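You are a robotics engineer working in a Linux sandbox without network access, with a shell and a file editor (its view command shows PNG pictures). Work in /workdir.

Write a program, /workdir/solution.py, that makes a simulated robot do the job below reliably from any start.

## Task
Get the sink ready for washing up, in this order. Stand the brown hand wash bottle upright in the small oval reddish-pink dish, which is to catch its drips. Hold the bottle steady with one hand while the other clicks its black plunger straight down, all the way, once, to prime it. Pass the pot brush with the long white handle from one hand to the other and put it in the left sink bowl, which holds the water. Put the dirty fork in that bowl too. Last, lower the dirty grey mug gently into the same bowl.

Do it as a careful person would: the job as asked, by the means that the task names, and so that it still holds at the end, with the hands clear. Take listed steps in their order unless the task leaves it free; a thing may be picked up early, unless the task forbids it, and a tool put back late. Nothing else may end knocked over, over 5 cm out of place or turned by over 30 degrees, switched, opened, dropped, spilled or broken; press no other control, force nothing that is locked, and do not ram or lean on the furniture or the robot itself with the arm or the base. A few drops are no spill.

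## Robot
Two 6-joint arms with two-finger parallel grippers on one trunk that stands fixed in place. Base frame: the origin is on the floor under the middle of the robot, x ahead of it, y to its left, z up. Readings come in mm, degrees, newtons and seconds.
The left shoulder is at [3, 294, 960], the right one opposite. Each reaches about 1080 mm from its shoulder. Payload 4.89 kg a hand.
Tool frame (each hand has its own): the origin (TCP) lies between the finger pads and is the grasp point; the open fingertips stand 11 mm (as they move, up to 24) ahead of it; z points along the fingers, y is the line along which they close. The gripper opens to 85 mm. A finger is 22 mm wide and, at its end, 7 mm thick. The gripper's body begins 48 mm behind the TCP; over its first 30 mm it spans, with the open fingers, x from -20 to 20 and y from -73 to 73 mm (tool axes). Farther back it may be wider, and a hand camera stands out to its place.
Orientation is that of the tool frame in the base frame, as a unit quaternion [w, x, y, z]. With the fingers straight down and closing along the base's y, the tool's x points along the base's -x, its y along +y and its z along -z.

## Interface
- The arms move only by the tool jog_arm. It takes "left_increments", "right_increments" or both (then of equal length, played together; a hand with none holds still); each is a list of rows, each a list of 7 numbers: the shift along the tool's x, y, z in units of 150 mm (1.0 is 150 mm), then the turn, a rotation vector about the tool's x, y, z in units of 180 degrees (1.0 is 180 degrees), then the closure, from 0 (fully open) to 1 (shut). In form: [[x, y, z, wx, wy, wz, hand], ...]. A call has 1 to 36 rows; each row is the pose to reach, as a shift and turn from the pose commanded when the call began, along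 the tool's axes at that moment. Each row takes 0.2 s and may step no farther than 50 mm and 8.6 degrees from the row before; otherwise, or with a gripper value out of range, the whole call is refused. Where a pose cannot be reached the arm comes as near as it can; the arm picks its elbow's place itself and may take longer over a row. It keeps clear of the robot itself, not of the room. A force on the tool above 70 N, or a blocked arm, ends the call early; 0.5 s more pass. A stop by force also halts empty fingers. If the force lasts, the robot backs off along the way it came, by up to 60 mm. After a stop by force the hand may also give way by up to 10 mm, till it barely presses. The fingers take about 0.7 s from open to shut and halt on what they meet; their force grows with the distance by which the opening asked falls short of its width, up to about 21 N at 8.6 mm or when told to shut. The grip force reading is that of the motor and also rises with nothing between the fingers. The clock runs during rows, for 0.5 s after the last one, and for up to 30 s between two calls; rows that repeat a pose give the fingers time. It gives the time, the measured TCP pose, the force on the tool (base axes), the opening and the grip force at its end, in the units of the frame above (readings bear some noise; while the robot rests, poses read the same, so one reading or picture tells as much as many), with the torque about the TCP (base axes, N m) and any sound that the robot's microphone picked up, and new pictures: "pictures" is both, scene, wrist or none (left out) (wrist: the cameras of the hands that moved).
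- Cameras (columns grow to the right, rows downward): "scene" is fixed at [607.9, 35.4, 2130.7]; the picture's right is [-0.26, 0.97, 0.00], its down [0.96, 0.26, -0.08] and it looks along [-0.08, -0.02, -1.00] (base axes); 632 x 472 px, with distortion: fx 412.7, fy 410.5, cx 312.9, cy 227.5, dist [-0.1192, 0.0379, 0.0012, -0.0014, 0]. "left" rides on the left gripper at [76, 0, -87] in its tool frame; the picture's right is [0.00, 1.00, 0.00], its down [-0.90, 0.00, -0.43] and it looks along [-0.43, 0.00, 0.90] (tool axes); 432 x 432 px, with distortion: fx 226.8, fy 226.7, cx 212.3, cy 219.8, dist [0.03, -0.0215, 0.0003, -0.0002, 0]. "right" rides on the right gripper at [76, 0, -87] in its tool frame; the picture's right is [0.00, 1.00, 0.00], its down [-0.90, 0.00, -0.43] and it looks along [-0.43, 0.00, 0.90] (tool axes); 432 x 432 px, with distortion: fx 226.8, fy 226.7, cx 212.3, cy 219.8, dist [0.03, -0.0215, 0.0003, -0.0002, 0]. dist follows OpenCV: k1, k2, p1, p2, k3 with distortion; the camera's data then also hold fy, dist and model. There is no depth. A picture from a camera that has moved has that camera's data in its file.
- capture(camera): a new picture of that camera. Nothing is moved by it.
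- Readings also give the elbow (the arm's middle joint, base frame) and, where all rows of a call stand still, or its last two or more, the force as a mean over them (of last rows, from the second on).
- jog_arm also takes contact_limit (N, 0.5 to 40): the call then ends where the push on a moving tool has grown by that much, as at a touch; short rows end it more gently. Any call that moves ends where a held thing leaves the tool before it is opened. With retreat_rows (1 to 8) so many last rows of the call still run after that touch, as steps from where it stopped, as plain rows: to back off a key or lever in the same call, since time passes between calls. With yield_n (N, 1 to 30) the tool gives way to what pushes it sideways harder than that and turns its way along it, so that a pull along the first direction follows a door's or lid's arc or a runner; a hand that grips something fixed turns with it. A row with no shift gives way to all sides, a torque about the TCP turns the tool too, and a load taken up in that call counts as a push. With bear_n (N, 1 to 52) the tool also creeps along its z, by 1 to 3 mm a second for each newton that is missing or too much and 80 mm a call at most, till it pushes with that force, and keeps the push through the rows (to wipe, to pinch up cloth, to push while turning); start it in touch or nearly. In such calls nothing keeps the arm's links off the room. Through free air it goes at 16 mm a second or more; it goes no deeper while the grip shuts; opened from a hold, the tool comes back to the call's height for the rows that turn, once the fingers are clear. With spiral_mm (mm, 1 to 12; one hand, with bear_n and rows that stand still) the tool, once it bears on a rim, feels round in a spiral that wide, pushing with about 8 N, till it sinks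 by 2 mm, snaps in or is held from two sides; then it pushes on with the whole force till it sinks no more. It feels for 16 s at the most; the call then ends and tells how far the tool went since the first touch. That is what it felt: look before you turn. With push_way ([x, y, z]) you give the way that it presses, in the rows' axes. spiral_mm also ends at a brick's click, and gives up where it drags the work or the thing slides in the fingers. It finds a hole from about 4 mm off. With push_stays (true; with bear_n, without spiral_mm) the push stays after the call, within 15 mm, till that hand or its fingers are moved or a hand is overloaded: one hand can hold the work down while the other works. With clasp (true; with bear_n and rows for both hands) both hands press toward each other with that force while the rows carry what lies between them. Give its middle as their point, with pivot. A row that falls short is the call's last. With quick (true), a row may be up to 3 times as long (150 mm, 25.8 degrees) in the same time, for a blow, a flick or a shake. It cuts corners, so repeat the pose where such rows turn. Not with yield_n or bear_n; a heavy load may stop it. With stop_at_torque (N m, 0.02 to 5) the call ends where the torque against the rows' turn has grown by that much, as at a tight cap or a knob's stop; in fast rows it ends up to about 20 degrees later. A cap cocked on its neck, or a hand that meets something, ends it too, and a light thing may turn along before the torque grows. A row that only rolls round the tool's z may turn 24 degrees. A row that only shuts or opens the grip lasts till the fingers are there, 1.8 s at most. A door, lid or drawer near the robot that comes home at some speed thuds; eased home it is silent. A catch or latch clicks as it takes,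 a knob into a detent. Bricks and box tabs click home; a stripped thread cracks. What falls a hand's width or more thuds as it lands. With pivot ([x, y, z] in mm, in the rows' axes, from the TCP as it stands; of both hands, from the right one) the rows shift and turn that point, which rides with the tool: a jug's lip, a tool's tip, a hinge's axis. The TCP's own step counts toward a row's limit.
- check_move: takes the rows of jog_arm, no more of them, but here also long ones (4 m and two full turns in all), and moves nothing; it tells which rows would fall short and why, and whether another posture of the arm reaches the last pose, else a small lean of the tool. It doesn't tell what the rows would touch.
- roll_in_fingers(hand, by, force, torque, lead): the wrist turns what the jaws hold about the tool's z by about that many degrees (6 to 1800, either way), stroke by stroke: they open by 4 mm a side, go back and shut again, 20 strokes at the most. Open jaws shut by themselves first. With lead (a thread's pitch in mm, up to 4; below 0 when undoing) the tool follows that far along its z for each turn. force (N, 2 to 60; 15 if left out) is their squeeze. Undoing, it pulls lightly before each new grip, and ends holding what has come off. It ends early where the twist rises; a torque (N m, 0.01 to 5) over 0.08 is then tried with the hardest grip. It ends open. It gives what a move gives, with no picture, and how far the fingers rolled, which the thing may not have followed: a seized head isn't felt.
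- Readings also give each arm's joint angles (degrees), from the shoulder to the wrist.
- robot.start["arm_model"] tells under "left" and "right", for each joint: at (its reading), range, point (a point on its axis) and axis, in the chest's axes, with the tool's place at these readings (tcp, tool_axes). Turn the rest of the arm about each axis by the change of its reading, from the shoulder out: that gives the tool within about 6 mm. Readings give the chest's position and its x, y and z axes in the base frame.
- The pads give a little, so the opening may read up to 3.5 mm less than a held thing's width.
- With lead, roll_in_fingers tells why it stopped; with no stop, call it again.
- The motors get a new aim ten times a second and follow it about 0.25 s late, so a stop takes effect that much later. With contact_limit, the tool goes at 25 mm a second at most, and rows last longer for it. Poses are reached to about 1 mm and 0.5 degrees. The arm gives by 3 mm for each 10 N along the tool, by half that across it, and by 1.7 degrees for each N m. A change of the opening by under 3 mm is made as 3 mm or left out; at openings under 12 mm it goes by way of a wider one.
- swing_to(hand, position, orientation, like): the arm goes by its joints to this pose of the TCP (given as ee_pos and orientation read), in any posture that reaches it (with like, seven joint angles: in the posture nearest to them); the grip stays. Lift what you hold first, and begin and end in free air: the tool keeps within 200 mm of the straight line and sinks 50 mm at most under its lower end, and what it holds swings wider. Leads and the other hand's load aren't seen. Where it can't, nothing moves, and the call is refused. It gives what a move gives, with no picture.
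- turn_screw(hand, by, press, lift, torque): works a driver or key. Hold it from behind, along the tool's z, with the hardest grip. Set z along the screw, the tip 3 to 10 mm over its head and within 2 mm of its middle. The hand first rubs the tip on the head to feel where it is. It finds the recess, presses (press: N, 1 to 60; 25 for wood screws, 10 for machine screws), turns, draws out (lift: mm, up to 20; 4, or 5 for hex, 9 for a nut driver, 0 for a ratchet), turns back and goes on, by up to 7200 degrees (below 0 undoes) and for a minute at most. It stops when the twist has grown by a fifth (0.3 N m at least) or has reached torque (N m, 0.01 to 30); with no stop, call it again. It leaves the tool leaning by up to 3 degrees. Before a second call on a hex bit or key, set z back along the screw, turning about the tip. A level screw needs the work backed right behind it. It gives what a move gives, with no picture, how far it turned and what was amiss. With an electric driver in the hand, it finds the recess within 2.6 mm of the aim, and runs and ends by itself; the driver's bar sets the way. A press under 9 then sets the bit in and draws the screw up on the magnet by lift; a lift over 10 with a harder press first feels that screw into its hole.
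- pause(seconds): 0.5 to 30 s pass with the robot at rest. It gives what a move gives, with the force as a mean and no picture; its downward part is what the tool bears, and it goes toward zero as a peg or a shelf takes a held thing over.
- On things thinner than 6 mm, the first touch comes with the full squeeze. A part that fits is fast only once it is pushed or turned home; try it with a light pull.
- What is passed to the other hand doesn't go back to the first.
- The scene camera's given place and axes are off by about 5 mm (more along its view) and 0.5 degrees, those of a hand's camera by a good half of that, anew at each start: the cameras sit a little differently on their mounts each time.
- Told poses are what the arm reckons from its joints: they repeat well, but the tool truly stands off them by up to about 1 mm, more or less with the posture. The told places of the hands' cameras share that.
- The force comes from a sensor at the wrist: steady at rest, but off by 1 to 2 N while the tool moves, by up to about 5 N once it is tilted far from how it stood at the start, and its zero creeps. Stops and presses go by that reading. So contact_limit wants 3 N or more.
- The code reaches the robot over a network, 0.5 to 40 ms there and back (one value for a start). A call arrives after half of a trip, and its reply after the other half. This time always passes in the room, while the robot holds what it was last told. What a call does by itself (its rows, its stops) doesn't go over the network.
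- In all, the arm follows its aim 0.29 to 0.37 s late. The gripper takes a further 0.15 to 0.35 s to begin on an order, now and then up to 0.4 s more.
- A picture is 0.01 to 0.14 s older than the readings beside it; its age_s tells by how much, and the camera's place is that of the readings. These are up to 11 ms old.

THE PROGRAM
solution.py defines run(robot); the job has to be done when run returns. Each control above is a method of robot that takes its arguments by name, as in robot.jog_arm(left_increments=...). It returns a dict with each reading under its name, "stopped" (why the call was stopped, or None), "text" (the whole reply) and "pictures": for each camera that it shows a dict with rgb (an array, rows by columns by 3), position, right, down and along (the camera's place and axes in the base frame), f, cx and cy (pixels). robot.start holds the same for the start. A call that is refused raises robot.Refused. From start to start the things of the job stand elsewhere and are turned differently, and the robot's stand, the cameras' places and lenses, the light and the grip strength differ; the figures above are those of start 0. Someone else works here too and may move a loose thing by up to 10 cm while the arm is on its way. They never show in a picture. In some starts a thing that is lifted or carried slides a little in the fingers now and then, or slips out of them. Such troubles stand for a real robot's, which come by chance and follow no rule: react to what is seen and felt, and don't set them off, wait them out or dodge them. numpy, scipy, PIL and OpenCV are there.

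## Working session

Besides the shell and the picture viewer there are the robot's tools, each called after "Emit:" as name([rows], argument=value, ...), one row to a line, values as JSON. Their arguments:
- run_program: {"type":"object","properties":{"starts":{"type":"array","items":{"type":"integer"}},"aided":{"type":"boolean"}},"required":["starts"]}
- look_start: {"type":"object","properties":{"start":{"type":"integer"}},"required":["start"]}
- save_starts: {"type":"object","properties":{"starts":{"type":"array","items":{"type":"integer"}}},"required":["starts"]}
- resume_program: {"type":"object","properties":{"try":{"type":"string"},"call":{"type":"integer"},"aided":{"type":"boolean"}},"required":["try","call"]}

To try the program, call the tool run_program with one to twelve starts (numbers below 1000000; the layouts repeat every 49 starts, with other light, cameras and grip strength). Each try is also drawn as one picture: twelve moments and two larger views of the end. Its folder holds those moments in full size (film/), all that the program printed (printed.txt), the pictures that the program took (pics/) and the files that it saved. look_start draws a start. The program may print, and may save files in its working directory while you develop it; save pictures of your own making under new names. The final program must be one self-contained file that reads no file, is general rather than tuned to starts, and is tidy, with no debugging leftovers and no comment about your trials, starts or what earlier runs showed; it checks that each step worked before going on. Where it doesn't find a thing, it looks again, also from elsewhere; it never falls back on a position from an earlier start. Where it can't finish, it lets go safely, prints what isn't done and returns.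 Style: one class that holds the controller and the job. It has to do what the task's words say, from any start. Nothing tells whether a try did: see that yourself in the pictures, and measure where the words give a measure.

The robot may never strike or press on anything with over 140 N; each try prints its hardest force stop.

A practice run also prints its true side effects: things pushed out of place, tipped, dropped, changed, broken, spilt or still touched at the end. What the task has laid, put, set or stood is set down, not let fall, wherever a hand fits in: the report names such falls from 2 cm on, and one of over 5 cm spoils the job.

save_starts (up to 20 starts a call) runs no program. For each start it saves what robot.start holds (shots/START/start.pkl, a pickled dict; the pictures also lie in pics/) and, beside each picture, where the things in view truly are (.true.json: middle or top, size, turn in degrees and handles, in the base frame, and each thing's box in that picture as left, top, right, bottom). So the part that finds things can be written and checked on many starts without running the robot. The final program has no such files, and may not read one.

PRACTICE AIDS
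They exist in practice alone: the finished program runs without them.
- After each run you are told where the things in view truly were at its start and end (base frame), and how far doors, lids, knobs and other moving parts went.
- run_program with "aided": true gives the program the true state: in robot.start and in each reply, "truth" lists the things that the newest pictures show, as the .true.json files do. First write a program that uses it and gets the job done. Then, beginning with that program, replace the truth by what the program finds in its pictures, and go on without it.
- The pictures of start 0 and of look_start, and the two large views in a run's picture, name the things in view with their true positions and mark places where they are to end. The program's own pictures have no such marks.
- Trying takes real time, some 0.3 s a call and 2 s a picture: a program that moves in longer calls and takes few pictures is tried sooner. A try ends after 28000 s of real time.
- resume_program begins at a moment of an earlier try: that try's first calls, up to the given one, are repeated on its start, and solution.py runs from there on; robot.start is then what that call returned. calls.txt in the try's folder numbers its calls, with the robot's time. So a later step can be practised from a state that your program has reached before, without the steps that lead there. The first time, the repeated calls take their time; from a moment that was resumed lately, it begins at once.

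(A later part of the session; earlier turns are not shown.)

Emit:
run_program(starts=[1,7,8,9,11,12,13,14,15,16,17,18], aided=true)

```text
start 1: the program ran to its end; ended at 331 s after 147 calls; force stops 0; side effects: none; picture: runs/011_start1/film.png
truly, at the start (base frame, mm): hand wash bottle middle [1022.0, 382.0, 1007.0], turned 124.0 degrees; trinket dish middle [478.0, 496.0, 919.0], turned 108.0 degrees; black hand wash pump middle [1024.0, 383.0, 1122.0], slid to -0.0 (shut 0.0, open 12.0); pot brush middle [739.0, -272.0, 770.0], turned 12.0 degrees; left sink bowl top [738.0, 205.0, 751.0], turned -90.0 degrees; dirty fork middle [472.0, -209.0, 921.0], turned -91.0 degrees; dirty mug middle [526.0, 955.0, 957.0], turned 27.0 degrees
truly, at the end (base frame, mm): hand wash bottle middle [478.0, 496.0, 1007.0], turned 131.0 degrees; trinket dish middle [478.0, 496.0, 919.0], turned 108.0 degrees; black hand wash pump middle [480.0, 497.0, 1122.0], slid to -0.0 (shut 0.0, open 12.0); pot brush middle [761.0, 166.0, 804.0], turned 45.0 degrees; left sink bowl top [738.0, 205.0, 751.0], turned -90.0 degrees; dirty mug middle [790.0, 114.0, 798.0], turned -160.0 degrees; big plastic cup middle [476.0, -628.0, 1052.0], turned -45.0 degrees; big plastic cup middle [476.0, -628.0, 1032.0], turned -113.0 degrees; vinegar jug cap middle [626.0, -619.0, 1219.0], turned -89.0 degrees; big plastic cup middle [476.0, -628.0, 1012.0], turned -90.0 degrees; cleaning vinegar jug middle [622.0, -641.0, 1067.0], turned -89.0 degrees
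truly, parts that move: black hand wash pump slides from 0 (shut) to 12 (open) mm: -0 at the start, -0 to 12 on the way, -0 at the end; utensil drawer slides from 0 (shut) to 400 (open) mm: 0 at the start, 0 to 0 on the way, 0 at the end; grey hand soap pump slides from 0 (shut) to 12 (open) mm: -0 at the start, -0 to -0 on the way, -0 at the end; pull-down spray head slides from 0 (shut) to 60 (open) mm: -0 at the start, -0 to -0 on the way, -0 at the end; soap dispenser pump slides from 0 (shut) to 14 (open) mm: -0 at the start, -0 to -0 on the way, -0 at the end; tap heat collar turns from 0 (shut) to 60 (open) degrees: 0 at the start, 0 to 0 on the way, 0 at the end; tap spout turns from 0 (shut) to -75 (open) degrees: 0 at the start, 0 to 0 on the way, 0 at the end
calls 147 real 660 cpu 33

start 7: the program ran to its end; ended at 298 s after 138 calls; force stops 0; side effects: none; picture: runs/011_start7/film.png
truly, at the start (base frame, mm): hand wash bottle middle [952.0, 136.0, 1007.0], turned -134.0 degrees; trinket dish middle [425.0, 258.0, 919.0], turned -114.0 degrees; black hand wash pump middle [950.0, 138.0, 1122.0], slid to -0.0 (shut 0.0, open 12.0); pot brush middle [689.0, -522.0, 770.0], turned 12.0 degrees; left sink bowl top [688.0, -45.0, 751.0], turned -90.0 degrees; dirty fork middle [401.0, -167.0, 921.0], turned -84.0 degrees; dirty mug middle [558.0, 676.0, 957.0], turned 63.0 degrees
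truly, at the end (base frame, mm): hand wash bottle middle [424.0, 259.0, 1007.0], turned -115.0 degrees; trinket dish middle [425.0, 258.0, 919.0], turned -114.0 degrees; black hand wash pump middle [422.0, 261.0, 1122.0], slid to -0.0 (shut 0.0, open 12.0); pot brush middle [613.0, 5.0, 804.0], turned 64.0 degrees; left sink bowl top [688.0, -45.0, 751.0], turned -90.0 degrees; dirty mug middle [639.0, -131.0, 798.0], turned -1.0 degrees; big plastic cup middle [426.0, -878.0, 1052.0], turned -45.0 degrees; big plastic cup middle [426.0, -878.0, 1032.0], turned -113.0 degrees; big plastic cup middle [426.0, -878.0, 1012.0], turned -90.0 degrees; cleaning vinegar jug middle [572.0, -891.0, 1067.0], turned -89.0 degrees
truly, parts that move: black hand wash pump slides from 0 (shut) to 12 (open) mm: -0 at the start, -0 to 12 on the way, -0 at the end; utensil drawer slides from 0 (shut) to 400 (open) mm: 0 at the start, 0 to 0 on the way, 0 at the end; grey hand soap pump slides from 0 (shut) to 12 (open) mm: -0 at the start, -0 to -0 on the way, -0 at the end; tap spout turns from 0 (shut) to -75 (open) degrees: 0 at the start, 0 to 0 on the way, 0 at the end; tap lever turns from 0 (shut) to 40 (open) degrees: 0 at the start, 0 to 0 on the way, 0 at the end; pull-down spray head slides from 0 (shut) to 60 (open) mm: -0 at the start, -0 to -0 on the way, -0 at the end; soap dispenser pump slides from 0 (shut) to 14 (open) mm: -0 at the start, -0 to -0 on the way, -0 at the end; tap heat collar turns from 0 (shut) to 60 (open) degrees: 0 at the start, 0 to 0 on the way, 0 at the end
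calls 138 real 571 cpu 22

start 8: the program ran to its end; ended at 328 s after 163 calls; force stops 0; side effects: none; picture: runs/011_start8/film.png
truly, at the start (base frame, mm): hand wash bottle middle [972.0, -65.0, 1007.0], turned 126.0 degrees; trinket dish middle [432.0, 108.0, 919.0], turned -49.0 degrees; black hand wash pump middle [974.0, -64.0, 1122.0], slid to -0.0 (shut 0.0, open 12.0); pot brush middle [689.0, -722.0, 770.0], turned 12.0 degrees; left sink bowl top [688.0, -245.0, 751.0], turned -90.0 degrees; dirty fork middle [416.0, -582.0, 921.0], turned -102.0 degrees; dirty mug middle [486.0, 499.0, 957.0], turned 168.0 degrees
truly, at the end (base frame, mm): hand wash bottle middle [432.0, 108.0, 1007.0], turned 131.0 degrees; trinket dish middle [432.0, 108.0, 919.0], turned -49.0 degrees; black hand wash pump middle [433.0, 109.0, 1122.0], slid to -0.0 (shut 0.0, open 12.0); pot brush middle [715.0, -313.0, 803.0], turned 31.0 degrees; dirty mug middle [667.0, -240.0, 785.0], turned -58.0 degrees; pull-down spray head middle [730.0, -603.0, 1108.0], slid to -0.0 (shut 0.0, open 60.0)
truly, parts that move: black hand wash pump slides from 0 (shut) to 12 (open) mm: -0 at the start, -0 to 12 on the way, -0 at the end; pull-down spray head slides from 0 (shut) to 60 (open) mm: -0 at the start, -0 to -0 on the way, -0 at the end; utensil drawer slides from 0 (shut) to 400 (open) mm: 0 at the start, 0 to 0 on the way, 0 at the end; grey hand soap pump slides from 0 (shut) to 12 (open) mm: -0 at the start, -0 to -0 on the way, -0 at the end; tap lever turns from 0 (shut) to 40 (open) degrees: 0 at the start, 0 to 0 on the way, 0 at the end; tap heat collar turns from 0 (shut) to 60 (open) degrees: 0 at the start, 0 to 0 on the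 way, 0 at the end; tap spout turns from 0 (shut) to -75 (open) degrees: 0 at the start, 0 to 0 on the way, 0 at the end; soap dispenser pump slides from 0 (shut) to 14 (open) mm: -0 at the start, -0 to -0 on the way, -0 at the end
SUM lost fork call 103 at [ 415.6 -582.4  973.9] yaw -102 tilt 0
SUM now [411.0, -566.0, 921.0] 0 [910.0, 932.0]
SUM   *** fork differs by 66.2 mm 14.0 deg: [ 415.6 -582.4  973.9] yaw -102 tilt 0 -> [ 411. -566.  910.] yaw -88 tilt 0 tilt 0
SUM   *** mug differs by 60.7 mm 1.0 deg: [504.6 495.  910. ] yaw 168 tilt 0 -> [463.5 539.7 910. ] yaw 167 tilt 0 tilt 0
SUM   *** mug differs by 89.3 mm 17.9 deg: [ 600.3 -268.1  763. ] yaw -40 tilt 0 -> [ 656.9 -223.9  710. ] yaw -58 tilt 0 tilt 77
calls 163 real 652 cpu 23

start 9: the program ran to its end; ended at 301 s after 144 calls; force stops 0; side effects: none; picture: runs/011_start9/film.png
truly, at the start (base frame, mm): hand wash bottle middle [871.0, 37.0, 1007.0], turned 44.0 degrees; trinket dish middle [328.0, 208.0, 919.0], turned -2.0 degrees; black hand wash pump middle [873.0, 35.0, 1122.0], slid to -0.0 (shut 0.0, open 12.0); pot brush middle [589.0, -622.0, 770.0], turned 12.0 degrees; left sink bowl top [588.0, -145.0, 751.0], turned -90.0 degrees; dirty fork middle [288.0, -483.0, 921.0], turned 74.0 degrees; dirty mug middle [317.0, 502.0, 957.0], turned 30.0 degrees
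truly, at the end (base frame, mm): hand wash bottle middle [327.0, 208.0, 1007.0], turned 44.0 degrees; trinket dish middle [328.0, 208.0, 919.0], turned -2.0 degrees; black hand wash pump middle [329.0, 206.0, 1122.0], slid to -0.0 (shut 0.0, open 12.0); pot brush middle [608.0, -181.0, 804.0], turned 23.0 degrees; left sink bowl top [588.0, -145.0, 751.0], turned -90.0 degrees; dirty mug middle [617.0, -232.0, 798.0], turned -174.0 degrees; vinegar jug cap middle [476.0, -969.0, 1219.0], turned -89.0 degrees; pull-down spray head middle [630.0, -503.0, 1108.0], slid to -0.0 (shut 0.0, open 60.0); big plastic cup middle [326.0, -978.0, 1052.0], turned -45.0 degrees; big plastic cup middle [326.0, -978.0, 1032.0], turned -113.0 degrees; cleaning vinegar jug middle [472.0, -991.0, 1067.0], turned -89.0 degrees; big plastic cup middle [326.0, -978.0, 1012.0], turned -90.0 degrees
truly, parts that move: black hand wash pump slides from 0 (shut) to 12 (open) mm: -0 at the start, -0 to 12 on the way, -0 at the end; pull-down spray head slides from 0 (shut) to 60 (open) mm: -0 at the start, -0 to -0 on the way, -0 at the end; utensil drawer slides from 0 (shut) to 400 (open) mm: 0 at the start, 0 to 0 on the way, 0 at the end; grey hand soap pump slides from 0 (shut) to 12 (open) mm: -0 at the start, -0 to -0 on the way, -0 at the end; tap heat collar turns from 0 (shut) to 60 (open) degrees: 0 at the start, 0 to 0 on the way, 0 at the end; tap spout turns from 0 (shut) to -75 (open) degrees: 0 at the start, 0 to 0 on the way, 0 at the end; soap dispenser pump slides from 0 (shut) to 14 (open) mm: -0 at the start, -0 to -0 on the way, -0 at the end
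SUM   *** fork differs by 48.3 mm 1.0 deg: [ 288. -483.  910.] yaw 74 tilt 0 -> [ 299. -436.  910.] yaw 75 tilt 0 tilt 0
calls 144 real 600 cpu 22

start 11: the program ran to its end; ended at 73 s after 44 calls; force stops 0; side effects: amber pump is still touched; pressed on worktop with the arm or base; picture: runs/011_start11/film.png
truly, at the start (base frame, mm): hand wash bottle middle [856.0, 150.0, 1007.0], turned -102.0 degrees; trinket dish middle [303.0, 324.0, 919.0], turned -94.0 degrees; black hand wash pump middle [854.0, 150.0, 1122.0], slid to -0.0 (shut 0.0, open 12.0); pot brush middle [589.0, -522.0, 770.0], turned 12.0 degrees; left sink bowl top [588.0, -45.0, 751.0], turned -90.0 degrees; dirty fork middle [277.0, -429.0, 921.0], turned 98.0 degrees; dirty mug middle [466.0, 662.0, 957.0], turned 60.0 degrees; tap spout middle [746.0, -298.0, 1314.0], turned to 0.0 degrees (shut 0.0, open -75.0)
truly, at the end (base frame, mm): hand wash bottle middle [300.0, 317.0, 1172.0], turned -95.0 degrees; trinket dish middle [303.0, 324.0, 919.0], turned -94.0 degrees; black hand wash pump middle [316.0, 314.0, 1286.0], slid to -0.0 (shut 0.0, open 12.0); pot brush middle [589.0, -522.0, 770.0], turned 12.0 degrees; left sink bowl top [588.0, -45.0, 751.0], turned -90.0 degrees; dirty fork middle [278.0, -429.0, 921.0], turned 97.0 degrees; dirty mug middle [466.0, 662.0, 957.0], turned 60.0 degrees; utensil drawer middle [457.0, 476.0, 748.0], slid to 0.0 (shut 0.0, open 400.0); dish rack middle [655.0, 376.0, 1012.0], turned -90.0 degrees
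truly, parts that move: black hand wash pump slides from 0 (shut) to 12 (open) mm: -0 at the start, -0 to -0 on the way, -0 at the end; tap spout turns from 0 (shut) to -75 (open) degrees: 0 at the start, 0 to 0 on the way, 0 at the end; pull-down spray head slides from 0 (shut) to 60 (open) mm: -0 at the start, -0 to -0 on the way, -0 at the end; utensil drawer slides from 0 (shut) to 400 (open) mm: 0 at the start, 0 to 0 on the way, 0 at the end; grey hand soap pump slides from 0 (shut) to 12 (open) mm: -0 at the start, -0 to -0 on the way, -0 at the end
SUM   *** bottle differs by 40.1 mm 28.0 deg: [301.3 324.1 958.5] yaw -64 tilt 0 -> [278. 305. 932.] yaw -92 tilt 0 tilt 11
Stopped: the right arm found no way back to its side.
Not done: stand the bottle in the dish; prime the pump; pass the brush into the left bowl; put the fork into the left bowl; lower the mug into the left bowl
calls 44 real 123 cpu 6

start 12: the program ran to its end; ended at 318 s after 151 calls; force stops 0; side effects: none; picture: runs/011_start12/film.png
truly, at the start (base frame, mm): hand wash bottle middle [847.0, -56.0, 1007.0], turned -108.0 degrees; trinket dish middle [319.0, 60.0, 919.0], turned -161.0 degrees; black hand wash pump middle [845.0, -55.0, 1122.0], slid to -0.0 (shut 0.0, open 12.0); pot brush middle [589.0, -722.0, 770.0], turned 12.0 degrees; left sink bowl top [588.0, -245.0, 751.0], turned -90.0 degrees; dirty fork middle [307.0, -307.0, 921.0], turned -70.0 degrees; dirty mug middle [352.0, 516.0, 957.0], turned 173.0 degrees
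truly, at the end (base frame, mm): hand wash bottle middle [319.0, 60.0, 1007.0], turned -125.0 degrees; trinket dish middle [319.0, 60.0, 919.0], turned -160.0 degrees; black hand wash pump middle [317.0, 61.0, 1122.0], slid to -0.0 (shut 0.0, open 12.0); pot brush middle [521.0, -190.0, 804.0], turned -65.0 degrees; left sink bowl top [588.0, -245.0, 751.0], turned -90.0 degrees; dirty mug middle [560.0, -135.0, 799.0], turned 1.0 degrees; pull-down spray head middle [630.0, -603.0, 1108.0], slid to -0.0 (shut 0.0, open 60.0); tap spout middle [746.0, -498.0, 1314.0], turned to 0.0 degrees (shut 0.0, open -75.0)
truly, parts that move: black hand wash pump slides from 0 (shut) to 12 (open) mm: -0 at the start, -0 to 12 on the way, -0 at the end; pull-down spray head slides from 0 (shut) to 60 (open) mm: -0 at the start, -0 to -0 on the way, -0 at the end; tap spout turns from 0 (shut) to -75 (open) degrees: 0 at the start, 0 to 0 on the way, 0 at the end; utensil drawer slides from 0 (shut) to 400 (open) mm: 0 at the start, 0 to 0 on the way, 0 at the end; grey hand soap pump slides from 0 (shut) to 12 (open) mm: -0 at the start, -0 to -0 on the way, -0 at the end; soap dispenser pump slides from 0 (shut) to 14 (open) mm: -0 at the start, -0 to -0 on the way, -0 at the end; tap heat collar turns from 0 (shut) to 60 (open) degrees: 0 at the start, 0 to 0 on the way, 0 at the end
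SUM lost brush call 66 at [ 590.7 -727.8  820.1] yaw 12 tilt 0
SUM now [574.0, -713.0, 770.0] 11 [739.0, 800.0]
calls 151 real 641 cpu 30

start 13: the program ran to its end; ended at 291 s after 137 calls; force stops 0; side effects: none; picture: runs/011_start13/film.png
truly, at the start (base frame, mm): hand wash bottle middle [881.0, 92.0, 1007.0], turned 163.0 degrees; trinket dish middle [383.0, 202.0, 919.0], turned 76.0 degrees; black hand wash pump middle [882.0, 94.0, 1122.0], slid to -0.0 (shut 0.0, open 12.0); pot brush middle [639.0, -572.0, 770.0], turned 12.0 degrees; left sink bowl top [638.0, -95.0, 751.0], turned -90.0 degrees; dirty fork middle [360.0, -433.0, 922.0], turned -109.0 degrees; dirty mug middle [359.0, 431.0, 957.0], turned -112.0 degrees; cutlery holder middle [714.0, 205.0, 995.0], turned -90.0 degrees
truly, at the end (base frame, mm): hand wash bottle middle [383.0, 203.0, 1007.0], turned -96.0 degrees; trinket dish middle [383.0, 202.0, 919.0], turned 76.0 degrees; black hand wash pump middle [381.0, 204.0, 1122.0], slid to -0.0 (shut 0.0, open 12.0); pot brush middle [653.0, -130.0, 782.0], turned 22.0 degrees; left sink bowl top [638.0, -95.0, 751.0], turned -90.0 degrees; dirty mug middle [631.0, -202.0, 799.0], turned 2.0 degrees; vinegar jug cap middle [526.0, -919.0, 1219.0], turned -89.0 degrees; big plastic cup middle [376.0, -928.0, 1052.0], turned -45.0 degrees; big plastic cup middle [376.0, -928.0, 1032.0], turned -113.0 degrees; big plastic cup middle [376.0, -928.0, 1012.0], turned -90.0 degrees; cleaning vinegar jug middle [522.0, -941.0, 1067.0], turned -89.0 degrees; pull-down spray head middle [680.0, -453.0, 1108.0], slid to -0.0 (shut 0.0, open 60.0)
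truly, parts that move: black hand wash pump slides from 0 (shut) to 12 (open) mm: -0 at the start, -0 to 12 on the way, -0 at the end; pull-down spray head slides from 0 (shut) to 60 (open) mm: -0 at the start, -0 to -0 on the way, -0 at the end; utensil drawer slides from 0 (shut) to 400 (open) mm: 0 at the start, 0 to 0 on the way, 0 at the end; grey hand soap pump slides from 0 (shut) to 12 (open) mm: -0 at the start, -0 to -0 on the way, -0 at the end; tap spout turns from 0 (shut) to -75 (open) degrees: 0 at the start, 0 to 0 on the way, 0 at the end; tap lever turns from 0 (shut) to 40 (open) degrees: 0 at the start, 0 to 0 on the way, 0 at the end; soap dispenser pump slides from 0 (shut) to 14 (open) mm: -0 at the start, -0 to -0 on the way, -0 at the end
calls 137 real 601 cpu 25

start 14: the program ran to its end; ended at 289 s after 138 calls; force stops 0; side effects: none; picture: runs/011_start14/film.png
truly, at the start (base frame, mm): hand wash bottle middle [920.0, 109.0, 1007.0], turned 94.0 degrees; trinket dish middle [434.0, 374.0, 919.0], turned -110.0 degrees; black hand wash pump middle [923.0, 109.0, 1122.0], slid to -0.0 (shut 0.0, open 12.0); pot brush middle [689.0, -572.0, 770.0], turned 12.0 degrees; left sink bowl top [688.0, -95.0, 751.0], turned -90.0 degrees; dirty fork middle [404.0, -445.0, 921.0], turned 84.0 degrees; dirty mug middle [439.0, 635.0, 957.0], turned 66.0 degrees
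truly, at the end (base frame, mm): hand wash bottle middle [434.0, 375.0, 1007.0], turned 85.0 degrees; trinket dish middle [434.0, 374.0, 919.0], turned -110.0 degrees; black hand wash pump middle [436.0, 375.0, 1122.0], slid to -0.0 (shut 0.0, open 12.0); pot brush middle [613.0, -45.0, 804.0], turned 65.0 degrees; left sink bowl top [688.0, -95.0, 751.0], turned -90.0 degrees; dirty mug middle [640.0, -181.0, 798.0], turned 0.0 degrees; vinegar jug cap middle [576.0, -919.0, 1219.0], turned -89.0 degrees; big plastic cup middle [426.0, -928.0, 1052.0], turned -45.0 degrees; big plastic cup middle [426.0, -928.0, 1032.0], turned -113.0 degrees; big plastic cup middle [426.0, -928.0, 1012.0], turned -90.0 degrees; cleaning vinegar jug middle [572.0, -941.0, 1067.0], turned -89.0 degrees
truly, parts that move: black hand wash pump slides from 0 (shut) to 12 (open) mm: -0 at the start, -0 to 12 on the way, -0 at the end; utensil drawer slides from 0 (shut) to 400 (open) mm: 0 at the start, 0 to 0 on the way, 0 at the end; grey hand soap pump slides from 0 (shut) to 12 (open) mm: -0 at the start, -0 to -0 on the way, -0 at the end; tap spout turns from 0 (shut) to -75 (open) degrees: 0 at the start, 0 to 0 on the way, 0 at the end; pull-down spray head slides from 0 (shut) to 60 (open) mm: -0 at the start, -0 to -0 on the way, -0 at the end; soap dispenser pump slides from 0 (shut) to 14 (open) mm: -0 at the start, -0 to -0 on the way, -0 at the end; odds drawer slides from 0 (shut) to 400 (open) mm: 0 at the start, 0 to 0 on the way, 0 at the end
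calls 138 real 586 cpu 21

start 15: the program ran to its end; ended at 75 s after 41 calls; force stops 0; side effects: pressed on worktop with the arm or base; picture: runs/011_start15/film.png
truly, at the start (base frame, mm): hand wash bottle middle [845.0, 91.0, 1007.0], turned -92.0 degrees; trinket dish middle [332.0, 310.0, 919.0], turned -98.0 degrees; black hand wash pump middle [842.0, 91.0, 1122.0], slid to -0.0 (shut 0.0, open 12.0); pot brush middle [589.0, -572.0, 770.0], turned 12.0 degrees; left sink bowl top [588.0, -95.0, 751.0], turned -90.0 degrees; dirty fork middle [328.0, -383.0, 921.0], turned 91.0 degrees; dirty mug middle [452.0, 629.0, 957.0], turned -64.0 degrees; baking pan middle [772.0, 295.0, 1120.0], turned -90.0 degrees; cutlery holder middle [664.0, 205.0, 995.0], turned -90.0 degrees
truly, at the end (base frame, mm): hand wash bottle middle [333.0, 310.0, 1007.0], turned -75.0 degrees; trinket dish middle [332.0, 310.0, 919.0], turned -98.0 degrees; black hand wash pump middle [331.0, 309.0, 1122.0], slid to -0.0 (shut 0.0, open 12.0); pot brush middle [589.0, -572.0, 770.0], turned 12.0 degrees; left sink bowl top [588.0, -95.0, 751.0], turned -90.0 degrees; dirty fork middle [328.0, -383.0, 921.0], turned 91.0 degrees; dirty mug middle [452.0, 629.0, 957.0], turned -64.0 degrees; dish rack middle [655.0, 326.0, 1012.0], turned -90.0 degrees; cutlery holder middle [664.0, 205.0, 995.0], turned -90.0 degrees; dish rack drip tray middle [655.0, 326.0, 918.0], turned -90.0 degrees
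truly, parts that move: black hand wash pump slides from 0 (shut) to 12 (open) mm: -0 at the start, -0 to -0 on the way, -0 at the end; pull-down spray head slides from 0 (shut) to 60 (open) mm: -0 at the start, -0 to -0 on the way, -0 at the end; utensil drawer slides from 0 (shut) to 400 (open) mm: 0 at the start, 0 to 0 on the way, 0 at the end; grey hand soap pump slides from 0 (shut) to 12 (open) mm: -0 at the start, -0 to -0 on the way, -0 at the end; tap spout turns from 0 (shut) to -75 (open) degrees: 0 at the start, 0 to 0 on the way, 0 at the end
Stopped: the left arm found no way back to its side.
Not done: prime the pump; pass the brush into the left bowl; put the fork into the left bowl; lower the mug into the left bowl
calls 41 real 122 cpu 2

start 16: the program ran to its end; ended at 293 s after 139 calls; force stops 0; side effects: none; picture: runs/011_start16/film.png
truly, at the start (base frame, mm): hand wash bottle middle [873.0, 54.0, 1007.0], turned -53.0 degrees; trinket dish middle [299.0, 242.0, 919.0], turned 7.0 degrees; black hand wash pump middle [871.0, 52.0, 1122.0], slid to -0.0 (shut 0.0, open 12.0); pot brush middle [589.0, -622.0, 770.0], turned 12.0 degrees; left sink bowl top [588.0, -145.0, 751.0], turned -90.0 degrees; dirty fork middle [286.0, -506.0, 921.0], turned -105.0 degrees; dirty mug middle [309.0, 380.0, 957.0], turned -54.0 degrees; tap spout middle [746.0, -398.0, 1314.0], turned to 0.0 degrees (shut 0.0, open -75.0); pull-down spray head middle [630.0, -503.0, 1108.0], slid to -0.0 (shut 0.0, open 60.0); tap lever middle [817.0, -399.0, 1041.0], turned to 0.0 degrees (shut 0.0, open 40.0); tap heat collar middle [826.0, -388.0, 990.0], turned to 0.0 degrees (shut 0.0, open 60.0); cutting board middle [879.0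, -326.0, 1046.0], turned -90.0 degrees; grey hand soap pump middle [851.0, -70.0, 1078.0], slid to -0.0 (shut 0.0, open 12.0)
truly, at the end (base frame, mm): hand wash bottle middle [300.0, 241.0, 1007.0], turned 0.0 degrees; trinket dish middle [299.0, 242.0, 919.0], turned 8.0 degrees; black hand wash pump middle [300.0, 238.0, 1122.0], slid to -0.0 (shut 0.0, open 12.0); pot brush middle [608.0, -181.0, 804.0], turned 23.0 degrees; left sink bowl top [588.0, -145.0, 751.0], turned -90.0 degrees; dirty mug middle [652.0, -224.0, 798.0], turned 26.0 degrees; pull-down spray head middle [630.0, -503.0, 1108.0], slid to -0.0 (shut 0.0, open 60.0); big plastic cup middle [326.0, -978.0, 1052.0], turned -45.0 degrees; big plastic cup middle [326.0, -978.0, 1032.0], turned -113.0 degrees; cleaning vinegar jug middle [472.0, -991.0, 1067.0], turned -89.0 degrees; big plastic cup middle [326.0, -978.0, 1012.0], turned -90.0 degrees
truly, parts that move: black hand wash pump slides from 0 (shut) to 12 (open) mm: -0 at the start, -0 to 12 on the way, -0 at the end; tap spout turns from 0 (shut) to -75 (open) degrees: 0 at the start, 0 to 0 on the way, 0 at the end; pull-down spray head slides from 0 (shut) to 60 (open) mm: -0 at the start, -0 to -0 on the way, -0 at the end; tap lever turns from 0 (shut) to 40 (open) degrees: 0 at the start, 0 to 0 on the way, 0 at the end; tap heat collar turns from 0 (shut) to 60 (open) degrees: 0 at the start, 0 to 0 on the way, 0 at the end; grey hand soap pump slides from 0 (shut) to 12 (open) mm: -0 at the start, -0 to -0 on the way, -0 at the end; utensil drawer slides from 0 (shut) to 400 (open) mm: 0 at the start, 0 to 0 on the way, 0 at the end; left sink cupboard door turns from 0 (shut) to 100 (open) degrees: 0 at the start, 0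 to 0 on the way, 0 at the end
calls 139 real 584 cpu 21

start 17: the program ran to its end; ended at 317 s after 156 calls; force stops 0; side effects: none; picture: runs/011_start17/film.png
truly, at the start (base frame, mm): hand wash bottle middle [936.0, 35.0, 1007.0], turned 135.0 degrees; trinket dish middle [396.0, 33.0, 919.0], turned -107.0 degrees; black hand wash pump middle [938.0, 37.0, 1122.0], slid to -0.0 (shut 0.0, open 12.0); pot brush middle [689.0, -622.0, 770.0], turned 12.0 degrees; left sink bowl top [688.0, -145.0, 751.0], turned -90.0 degrees; dirty fork middle [409.0, -262.0, 921.0], turned 87.0 degrees; dirty mug middle [427.0, 336.0, 957.0], turned 32.0 degrees
truly, at the end (base frame, mm): hand wash bottle middle [395.0, 32.0, 1007.0], turned -121.0 degrees; trinket dish middle [396.0, 33.0, 919.0], turned -107.0 degrees; black hand wash pump middle [393.0, 33.0, 1122.0], slid to -0.0 (shut 0.0, open 12.0); pot brush middle [691.0, -170.0, 781.0], turned -22.0 degrees; left sink bowl top [688.0, -145.0, 751.0], turned -90.0 degrees; dirty mug middle [681.0, -236.0, 798.0], turned -18.0 degrees; big plastic cup middle [426.0, -978.0, 1052.0], turned -45.0 degrees; big plastic cup middle [426.0, -978.0, 1032.0], turned -113.0 degrees; big plastic cup middle [426.0, -978.0, 1012.0], turned -90.0 degrees
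truly, parts that move: black hand wash pump slides from 0 (shut) to 12 (open) mm: -0 at the start, -0 to 12 on the way, -0 at the end; grey hand soap pump slides from 0 (shut) to 12 (open) mm: -0 at the start, -0 to -0 on the way, -0 at the end; tap spout turns from 0 (shut) to -75 (open) degrees: 0 at the start, 0 to 0 on the way, 0 at the end; pull-down spray head slides from 0 (shut) to 60 (open) mm: -0 at the start, -0 to -0 on the way, -0 at the end; soap dispenser pump slides from 0 (shut) to 14 (open) mm: -0 at the start, -0 to -0 on the way, -0 at the end; tap lever turns from 0 (shut) to 40 (open) degrees: 0 at the start, 0 to 0 on the way, 0 at the end; tap heat collar turns from 0 (shut) to 60 (open) degrees: 0 at the start, 0 to 0 on the way, 0 at the end; utensil drawer slides from 0 (shut) to 400 (open) mm: 0 at the start, 0 to 0 on the way, 0 at the end
SUM lost fork call 99 at [ 409.1 -262.3  970. ] yaw 87 tilt 0
SUM now [408.0, -270.0, 921.0] 0 [910.0, 932.0]
SUM   *** fork differs by 60.5 mm 1.0 deg: [ 409.1 -262.3  970. ] yaw 87 tilt 0 -> [ 408. -270.  910.] yaw 88 tilt 0 tilt 0
SUM   *** fork differs by 74.8 mm 0.0 deg: [ 408. -270.  910.] yaw 88 tilt 0 -> [ 397. -344.  910.] yaw 88 tilt 0 tilt 0
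calls 156 real 639 cpu 25

start 18: the program ran to its end; ended at 289 s after 141 calls; force stops 0; side effects: none; picture: runs/011_start18/film.png
truly, at the start (base frame, mm): hand wash bottle middle [905.0, 56.0, 1007.0], turned 107.0 degrees; trinket dish middle [424.0, 227.0, 919.0], turned 28.0 degrees; black hand wash pump middle [907.0, 57.0, 1122.0], slid to -0.0 (shut 0.0, open 12.0); pot brush middle [689.0, -622.0, 770.0], turned 12.0 degrees; left sink bowl top [688.0, -145.0, 751.0], turned -90.0 degrees; dirty fork middle [398.0, -282.0, 921.0], turned -78.0 degrees; dirty mug middle [465.0, 468.0, 957.0], turned -77.0 degrees
truly, at the end (base frame, mm): hand wash bottle middle [425.0, 227.0, 1007.0], turned 95.0 degrees; trinket dish middle [424.0, 227.0, 919.0], turned 28.0 degrees; black hand wash pump middle [427.0, 227.0, 1122.0], slid to -0.0 (shut 0.0, open 12.0); pot brush middle [707.0, -179.0, 782.0], turned 25.0 degrees; left sink bowl top [688.0, -145.0, 751.0], turned -90.0 degrees; dirty mug middle [730.0, -231.0, 798.0], turned 3.0 degrees; vinegar jug cap middle [576.0, -969.0, 1219.0], turned -89.0 degrees; big plastic cup middle [426.0, -978.0, 1052.0], turned -45.0 degrees; big plastic cup middle [426.0, -978.0, 1032.0], turned -113.0 degrees; big plastic cup middle [426.0, -978.0, 1012.0], turned -90.0 degrees
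truly, parts that move: black hand wash pump slides from 0 (shut) to 12 (open) mm: -0 at the start, -0 to 12 on the way, -0 at the end; utensil drawer slides from 0 (shut) to 400 (open) mm: 0 at the start, 0 to 0 on the way, 0 at the end; grey hand soap pump slides from 0 (shut) to 12 (open) mm: -0 at the start, -0 to -0 on the way, -0 at the end; tap spout turns from 0 (shut) to -75 (open) degrees: 0 at the start, 0 to 0 on the way, 0 at the end; pull-down spray head slides from 0 (shut) to 60 (open) mm: -0 at the start, -0 to -0 on the way, -0 at the end; soap dispenser pump slides from 0 (shut) to 14 (open) mm: -0 at the start, -0 to -0 on the way, -0 at the end; tap heat collar turns from 0 (shut) to 60 (open) degrees: 0 at the start, 0 to 0 on the way, 0 at the end
calls 141 real 551 cpu 20
```

```bash
cd /workdir && sed -n 14,70p runs/011_start11/log.txt | cut -c1-250; echo; sed -n 22,60p runs/011_start15/log.txt | cut -c1-250
```

```text
#19 t42.9 R play<play<line<back_off n6  p[ 819.7  109.7 1117.7] F[-2.6  2.5  1.3] M[-0.52, 0.19, -0.53] w26.4 g24.0  
   held held bottle expected [823.8 115.9 944. ] yaw -102 tilt 0 true [824. 115. 944.] yaw -102 tilt 0 tilt 0 [944.0, 1132.0]
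   berth bottle right K[-285.  369.  914.] yaw 30 tilt 0 cost 3.6 armgap 40 q[ 52.  29. 102. 197.  58. -13.]
#21 t49.5 R play<play<travel<hover n28  p[ 303.3  318.1 1131.1] F[-3.   1.7 -0.8] M[-0.31, -0.17, -0.49] w26.4 g23.7  
#22 t52.7 L play<play<travel<<genexpr> n20  p[ 284.8  559.  1111.9] F[-1.7  0.3 -2.4] M[-0.25, -0.08, 0.2] w85.1 g0.1 stopped in row 14 (left hand): the arm was blocked (upper arm on something outside); the commanded pose is now the measured one 
   !!! NOT OK 78.6077282542215 45.33483194647194 t: 52.7 | left_ee_pos: [284.8, 559.0, 1111.9] | left_orientation: [-0.222, -0.411, 0.812, -0.349] | left_contact_force: [-1.7, 0.3, -2.4] | left_moment: [-0.25, -0.08, 0.2] | left_width: 85.1 | left_gr
#23 t53.8 L play<play<travel<<genexpr> n10  p[ 282.3  554.8 1105.1] F[-2.   0.  -2.8] M[-0.3, -0.11, 0.22] w85.1 g0.2 stopped in row 4 (left hand): the arm was blocked (upper arm on something outside); the commanded pose is now the measured one 
   !!! NOT OK 70.31192182760596 40.93989430264268 t: 53.8 | left_ee_pos: [282.3, 554.8, 1105.1] | left_orientation: [-0.235, -0.438, 0.79, -0.359] | left_contact_force: [-2.0, 0.0, -2.8] | left_moment: [-0.3, -0.11, 0.22] | left_width: 85.1 | left_gr
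#24 t54.9 L play<play<travel<<genexpr> n9  p[ 281.4  551.1 1100.1] F[-1.9  0.5 -2.5] M[-0.29, -0.11, 0.23] w85.1 g0.1 stopped in row 3 (left hand): the arm was blocked (upper arm on something outside); the commanded pose is now the measured one 
   !!! NOT OK 64.03219194855636 38.28752149951436 t: 54.9 | left_ee_pos: [281.4, 551.1, 1100.1] | left_orientation: [-0.243, -0.454, 0.776, -0.364] | left_contact_force: [-1.9, 0.5, -2.5] | left_moment: [-0.29, -0.11, 0.23] | left_width: 85.1 | left_
#25 t55.9 L play<play<travel<<genexpr> n9  p[ 280.6  550.7 1099.5] F[-1.7  0.7 -2.7] M[-0.34, -0.07, 0.21] w85.1 g0.0 stopped in row 3 (left hand): the arm was blocked (upper arm on something outside); the commanded pose is now the measured one 
   !!! NOT OK 32.780835138894595 36.45324348891937 t: 55.9 | left_ee_pos: [280.6, 550.7, 1099.5] | left_orientation: [-0.25, -0.464, 0.766, -0.367] | left_contact_force: [-1.7, 0.7, -2.7] | left_moment: [-0.34, -0.07, 0.21] | left_width: 85.1 | left_
#26 t56.9 L play<play<travel<<genexpr> n9  p[ 280.1  549.7 1099.6] F[-1.6  0.4 -2.5] M[-0.28, -0.07, 0.19] w85.1 g0.1 stopped in row 3 (left hand): the arm was blocked (upper arm on something outside); the commanded pose is now the measured one 
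   !!! NOT OK 33.20514017383678 35.07381295198194 t: 56.9 | left_ee_pos: [280.1, 549.7, 1099.6] | left_orientation: [-0.254, -0.473, 0.759, -0.369] | left_contact_force: [-1.6, 0.4, -2.5] | left_moment: [-0.28, -0.07, 0.19] | left_width: 85.1 | left_
#27 t57.8 L play<play<travel<<genexpr> n9  p[ 280.1  549.2 1100. ] F[-1.4  0.  -3.1] M[-0.33, -0.04, 0.15] w85.1 g0.0 stopped in row 3 (left hand): the arm was blocked (upper arm on something outside); the commanded pose is now the measured one 
   !!! NOT OK 33.6631231955779 34.37684090683251 t: 57.8 | left_ee_pos: [280.1, 549.2, 1100.0] | left_orientation: [-0.257, -0.476, 0.755, -0.371] | left_contact_force: [-1.4, 0.0, -3.1] | left_moment: [-0.33, -0.04, 0.15] | left_width: 85.1 | left_g
#28 t58.9 L play<play<travel<<genexpr> n11  p[ 280.3  548.3 1100.8] F[-0.9 -0.2 -3.2] M[-0.33, 0.0, 0.11] w85.1 g0.1 stopped in row 1 (left hand): the arm was blocked (upper arm on something outside); the commanded pose is now the measured one 
   !!! NOT OK 104.76128374109473 50.30187742334081 t: 58.9 | left_ee_pos: [280.3, 548.3, 1100.8] | left_orientation: [-0.256, -0.475, 0.756, -0.371] | left_contact_force: [-0.9, -0.2, -3.2] | left_moment: [-0.33, 0.0, 0.11] | left_width: 85.1 | left_
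#29 t59.9 L play<play<travel<<genexpr> n11  p[ 280.7  547.4 1101.5] F[-1.1  0.  -3.1] M[-0.33, -0.02, 0.12] w85.1 g0.0 stopped in row 1 (left hand): the arm was blocked (upper arm on something outside); the commanded pose is now the measured one 
   !!! NOT OK 105.18477980780814 50.188029188280154 t: 59.9 | left_ee_pos: [280.7, 547.4, 1101.5] | left_orientation: [-0.256, -0.475, 0.755, -0.372] | left_contact_force: [-1.1, 0.0, -3.1] | left_moment: [-0.33, -0.02, 0.12] | left_width: 85.1 | lef
#30 t60.9 L play<play<travel<<genexpr> n11  p[ 281.8  546.5 1102.5] F[-1.2  0.1 -3.3] M[-0.37, -0.03, 0.14] w85.1 g0.0 stopped in row 1 (left hand): the arm was blocked (upper arm on something outside); the commanded pose is now the measured one 
   !!! NOT OK 106.34507882034553 50.17474120021101 t: 60.9 | left_ee_pos: [281.8, 546.5, 1102.5] | left_orientation: [-0.254, -0.475, 0.755, -0.373] | left_contact_force: [-1.2, 0.1, -3.3] | left_moment: [-0.37, -0.03, 0.14] | left_width: 85.1 | left
   held held bottle expected [301.3 324.  958.5] yaw -64 tilt 0 true [302. 324. 959.] yaw -64 tilt 0 tilt 0 [959.0, 1146.0]
#32 t61.9 R play<play<line<set_down n3  p[ 301.4  317.  1132.2] F[-3.2  1.9 -0.7] M[-0.32, -0.19, -0.52] w26.4 g23.8 stopped in row 1 (left hand): the arm was blocked (upper arm on something outside); the commanded pose is now the measured one 
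   !!! NOT OK 9.668213640841314 0.08186448825711556 t: 61.9 | left_ee_pos: [282.2, 546.1, 1102.9] | left_orientation: [-0.254, -0.475, 0.755, -0.373] | left_contact_force: [-1.1, 0.1, -3.3] | left_moment: [-0.35, -0.03, 0.13] | left_width: 85.1 | lef
#33 t62.4 R play<play<line<feel n20 {'contact_limit': 4.0} p[ 301.4  317.  1132.2] F[-3.2  1.9 -0.6] M[-0.33, -0.19, -0.51] w26.4 g23.7 stopped in row 1 (left hand): the arm was blocked (upper arm on something outside); the commanded pose is now the 
#34 t63.5 R play<play<line<feel n20 {'contact_limit': 4.0} p[ 301.4  317.1 1132.1] F[-3.   2.  -0.7] M[-0.32, -0.19, -0.49] w26.4 g23.8 stopped in row 1 (left hand): the arm was blocked (upper arm on something outside); the commanded pose is now the 
#35 t64.0 R play<play<line<feel n20 {'contact_limit': 4.0} p[ 301.4  317.1 1132.2] F[-3.2  1.9 -0.7] M[-0.31, -0.19, -0.52] w26.4 g23.6 stopped in row 1 (left hand): the arm was blocked (upper arm on something outside); the commanded pose is now the 
   held release bottle expected [301.3 324.1 958.5] yaw -64 tilt 0 true [302. 324. 959.] yaw -64 tilt 0 tilt 0 [959.0, 1146.0]
#37 t64.8 R play<play<set_fingers<release n2  p[ 301.   317.6 1131.8] F[-3.2  1.4 -0.2] M[-0.36, -0.26, -0.51] w44.5 g0.1 stopped in row 1 (left hand): the arm was blocked (upper arm on something outside); the commanded pose is now the measured one 
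   !!! NOT OK 0.7549834435271111 0.2795750888436911 t: 64.8 | left_ee_pos: [282.6, 545.6, 1103.1] | left_orientation: [-0.253, -0.475, 0.755, -0.375] | left_contact_force: [-0.8, 0.1, -3.2] | left_mean force: [-1.15, -0.06, -3.26] | left_moment: [-0.
#38 t65.5 R play<play<line<back_off n9  p[ 300.6  317.7 1131. ] F[-3.1  1.3  0.2] M[-0.39, -0.24, -0.49] w44.5 g0.1 stopped in row 2 (left hand): the arm was blocked (upper arm on something outside); the commanded pose is now the measured one 
   !!! NOT OK 85.34679817163138 0.0 t: 65.5 | left_ee_pos: [282.6, 545.5, 1103.2] | left_orientation: [-0.253, -0.475, 0.755, -0.375] | left_contact_force: [-1.2, 0.0, -3.4] | left_moment: [-0.36, -0.03, 0.14] | left_width: 85.1 | left_grip_force: 0.
SUM   *** bottle differs by 40.1 mm 28.0 deg: [301.3 324.1 958.5] yaw -64 tilt 0 -> [278. 305. 932.] yaw -92 tilt 0 tilt 11
#42 t68.0 R play<play<travel<park n20  p[ 301.   318.4 1130.9] F[-2.5  0.9 -0.5] M[-0.29, -0.23, -0.43] w44.5 g0.1 stopped in row 2 (left hand): the arm was blocked (upper arm on something outside); the commanded pose is now the measured one 
   !!! NOT OK 970.3619788511913 106.66159105147442 t: 68.0 | left_ee_pos: [282.7, 545.5, 1103.2] | left_orientation: [-0.253, -0.475, 0.755, -0.375] | left_contact_force: [-0.9, 0.2, -3.2] | left_moment: [-0.35, 0.0, 0.1] | left_width: 85.1 | left_gr
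#43 t69.2 R play<play<travel<park n35  p[ 300.7  318.8 1130.8] F[-2.7  1.9 -0.3] M[-0.37, -0.2, -0.46] w44.5 g0.1 stopped in row 2 (left hand): the arm was blocked (upper arm on something outside); the commanded pose is now the measured one 
   !!! NOT OK 970.7814223603581 106.71212169661673 t: 69.2 | left_ee_pos: [282.7, 545.4, 1103.2] | left_orientation: [-0.253, -0.475, 0.755, -0.375] | left_contact_force: [-1.1, 0.1, -3.3] | left_moment: [-0.37, -0.02, 0.13] | left_width: 85.1 | left
#44 t73.0 R play<play<travel<park n28  p[ 322.2  321.5 1277.3] F[-4.3  2.7 -0.5] M[-0.31, -0.16, -0.71] w44.5 g0.0 stopped in row 6 (left hand): the arm was blocked (upper arm on something outside); the commanded pose is now the measured one 
   !!! NOT OK 961.5354283644467 116.24522256321487 t: 73.0 | left_ee_pos: [282.8, 545.4, 1103.3] | left_orientation: [-0.253, -0.475, 0.755, -0.375] | left_contact_force: [-1.0, -0.1, -3.3] | left_moment: [-0.34, -0.02, 0.12] | left_width: 85.1 | lef
Stopped: the right arm found no way back to its side.
Not done: stand the bottle in the dish; prime the pump; pass the brush into the left bowl; put the fork into the left bowl; lower the mug into the left bowl
calls 44 real 123 cpu 6

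   !!! NOT OK 42.397713565515616 14.681699521587019 t: 52.0 | left_ee_pos: [328.2, 522.9, 1069.0] | left_orientation: [-0.291, -0.579, 0.623, -0.437] | left_contact_force: [1.8, -1.4, -0.3] | left_moment: [0.16, 0.12, -0.23] | left_width: 85.1 | left
#24 t53.0 L play<play<travel<<genexpr> n6  p[ 325.2  525.  1071. ] F[ 1.3 -1.2 -0.4] M[0.13, 0.08, -0.17] w85.1 g0.1 stopped in row 3 (left hand): the arm was blocked; the commanded pose is now the measured one 
   !!! NOT OK 55.642221548199856 13.81758103749873 t: 53.0 | left_ee_pos: [325.2, 525.0, 1071.0] | left_orientation: [-0.295, -0.583, 0.618, -0.436] | left_contact_force: [1.3, -1.2, -0.4] | left_moment: [0.13, 0.08, -0.17] | left_width: 85.1 | left_
#25 t53.9 L play<play<travel<<genexpr> n5  p[ 323.9  525.9 1072.3] F[ 1.5 -1.7 -0.8] M[0.11, 0.07, -0.19] w85.1 g0.0 stopped in row 2 (left hand): the arm was blocked (upper arm on something outside); the commanded pose is now the measured one 
   !!! NOT OK 53.702065460261935 13.373683033563367 t: 53.9 | left_ee_pos: [323.9, 525.9, 1072.3] | left_orientation: [-0.297, -0.586, 0.616, -0.434] | left_contact_force: [1.5, -1.7, -0.8] | left_moment: [0.11, 0.07, -0.19] | left_width: 85.1 | left
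#26 t54.7 L play<play<travel<<genexpr> n5  p[ 323.5  525.9 1072.7] F[ 1.7 -1.5 -0.8] M[0.09, 0.09, -0.21] w85.1 g0.1 stopped in row 2 (left hand): the arm was blocked (upper arm on something outside); the commanded pose is now the measured one 
   !!! NOT OK 53.28469757162624 13.373683033563367 t: 54.7 | left_ee_pos: [323.5, 525.9, 1072.7] | left_orientation: [-0.297, -0.586, 0.616, -0.434] | left_contact_force: [1.7, -1.5, -0.8] | left_moment: [0.09, 0.09, -0.21] | left_width: 85.1 | left_
#27 t55.5 L play<play<travel<<genexpr> n6  p[ 323.5  525.9 1073.1] F[ 1.4 -1.4 -0.6] M[0.11, 0.08, -0.18] w85.1 g0.1 stopped in row 2 (left hand): the arm was blocked (upper arm on something outside); the commanded pose is now the measured one 
   !!! NOT OK 65.75514940434508 18.51083187580731 t: 55.5 | left_ee_pos: [323.5, 525.9, 1073.1] | left_orientation: [-0.298, -0.585, 0.618, -0.434] | left_contact_force: [1.4, -1.4, -0.6] | left_moment: [0.11, 0.08, -0.18] | left_width: 85.1 | left_g
#28 t56.3 L play<play<travel<<genexpr> n6  p[ 323.5  526.2 1073.5] F[ 1.4 -1.9 -0.8] M[0.12, 0.07, -0.17] w85.1 g0.0 stopped in row 2 (left hand): the arm was blocked (upper arm on something outside); the commanded pose is now the measured one 
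   !!! NOT OK 65.48188195043448 18.611578540818233 t: 56.3 | left_ee_pos: [323.5, 526.2, 1073.5] | left_orientation: [-0.296, -0.584, 0.619, -0.433] | left_contact_force: [1.4, -1.9, -0.8] | left_moment: [0.12, 0.07, -0.17] | left_width: 85.1 | left_
#29 t57.1 L play<play<travel<<genexpr> n6  p[ 323.5  526.7 1074.1] F[ 1.4 -1.4 -0.7] M[0.1, 0.07, -0.18] w85.1 g0.1 stopped in row 2 (left hand): the arm was blocked (upper arm on something outside); the commanded pose is now the measured one 
   !!! NOT OK 65.05124665196008 18.710009613180674 t: 57.1 | left_ee_pos: [323.5, 526.7, 1074.1] | left_orientation: [-0.295, -0.583, 0.62, -0.434] | left_contact_force: [1.4, -1.4, -0.7] | left_moment: [0.1, 0.07, -0.18] | left_width: 85.1 | left_gr
   held held bottle expected [330.4 309.6 960. ] yaw -76 tilt 1 true [330. 309. 960.] yaw -75 tilt 0 tilt 1 [960.0, 1148.0]
#31 t59.6 R play<play<line<set_down n4  p[ 330.3  304.9 1121.2] F[ 0.1 -2.  -1.5] M[-0.02, 0.13, 0.15] w26.2 g23.9  
#32 t63.2 R play<play<line<feel n17 {'contact_limit': 4.0} p[ 329.2  304.3 1087.1] F[ 0.7 -2.   1.4] M[0.06, 0.07, 0.14] w26.2 g24.3 stopped in row 16 (right hand): the force on the tool changed by as much as was asked; the commanded pose now lies on
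   held release bottle expected [333.4 310.4 913.6] yaw -75 tilt 0 true [333. 310. 914.] yaw -75 tilt 0 tilt 0 [914.0, 1101.0]
#34 t64.7 R play<play<set_fingers<release n2  p[ 329.   304.3 1087.1] F[ 0.  -1.9  1. ] M[-0.01, 0.12, 0.12] w44.5 g0.1  
#35 t67.2 R play<play<line<back_off n9  p[ 289.   235.5 1116.1] F[ 0.1 -1.6  0.4] M[0.05, 0.1, 0.11] w44.5 g0.2  
Done: stand the bottle in the dish
   grip bottle right gaps 56 74 60 z[ 12.8  97.  -20.8] x[ -2.7 -20.6 -97.8] q[ 49.4  32.3 103.1 211.2  57.7  -7.7] onward 1.1 0.4s
#39 t72.5 L play<play<travel<park n18  p[ 323.8  527.4 1074.2] F[ 1.2 -1.4 -0.8] M[0.1, 0.06, -0.15] w85.1 g0.2 stopped in row 2 (left hand): the arm was blocked (upper arm on something outside); the commanded pose is now the measured one 
   !!! NOT OK 234.6717707778249 102.89813865602522 t: 72.5 | left_ee_pos: [323.8, 527.4, 1074.2] | left_orientation: [-0.293, -0.582, 0.623, -0.432] | left_contact_force: [1.2, -1.4, -0.8] | left_moment: [0.1, 0.06, -0.15] | left_width: 85.1 | left_g
#40 t73.8 L play<play<travel<park n18  p[ 323.9  527.6 1074.1] F[ 1.2 -1.7 -0.4] M[0.17, 0.06, -0.14] w85.1 g0.0 stopped in row 2 (left hand): the arm was blocked (upper arm on something outside); the commanded pose is now the measured one 
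   !!! NOT OK 234.6609895146614 102.93762869348186 t: 73.8 | left_ee_pos: [323.9, 527.6, 1074.1] | left_orientation: [-0.293, -0.582, 0.623, -0.433] | left_contact_force: [1.2, -1.7, -0.4] | left_moment: [0.17, 0.06, -0.14] | left_width: 85.1 | left_
#41 t74.5 L play<play<travel<park n18  p[ 323.9  527.6 1074.1] F[ 1.3 -1.7 -0.6] M[0.14, 0.06, -0.16] w85.1 g0.1 stopped in row 2 (left hand): the arm was blocked (upper arm on something outside); the commanded pose is now the measured one 
   !!! NOT OK 234.6609895146614 102.78179556628318 t: 74.5 | left_ee_pos: [323.9, 527.6, 1074.1] | left_orientation: [-0.292, -0.582, 0.624, -0.432] | left_contact_force: [1.3, -1.7, -0.6] | left_moment: [0.14, 0.06, -0.16] | left_width: 85.1 | left_
Stopped: the left arm found no way back to its side.
Not done: prime the pump; pass the brush into the left bowl; put the fork into the left bowl; lower the mug into the left bowl
calls 41 real 122 cpu 2
```

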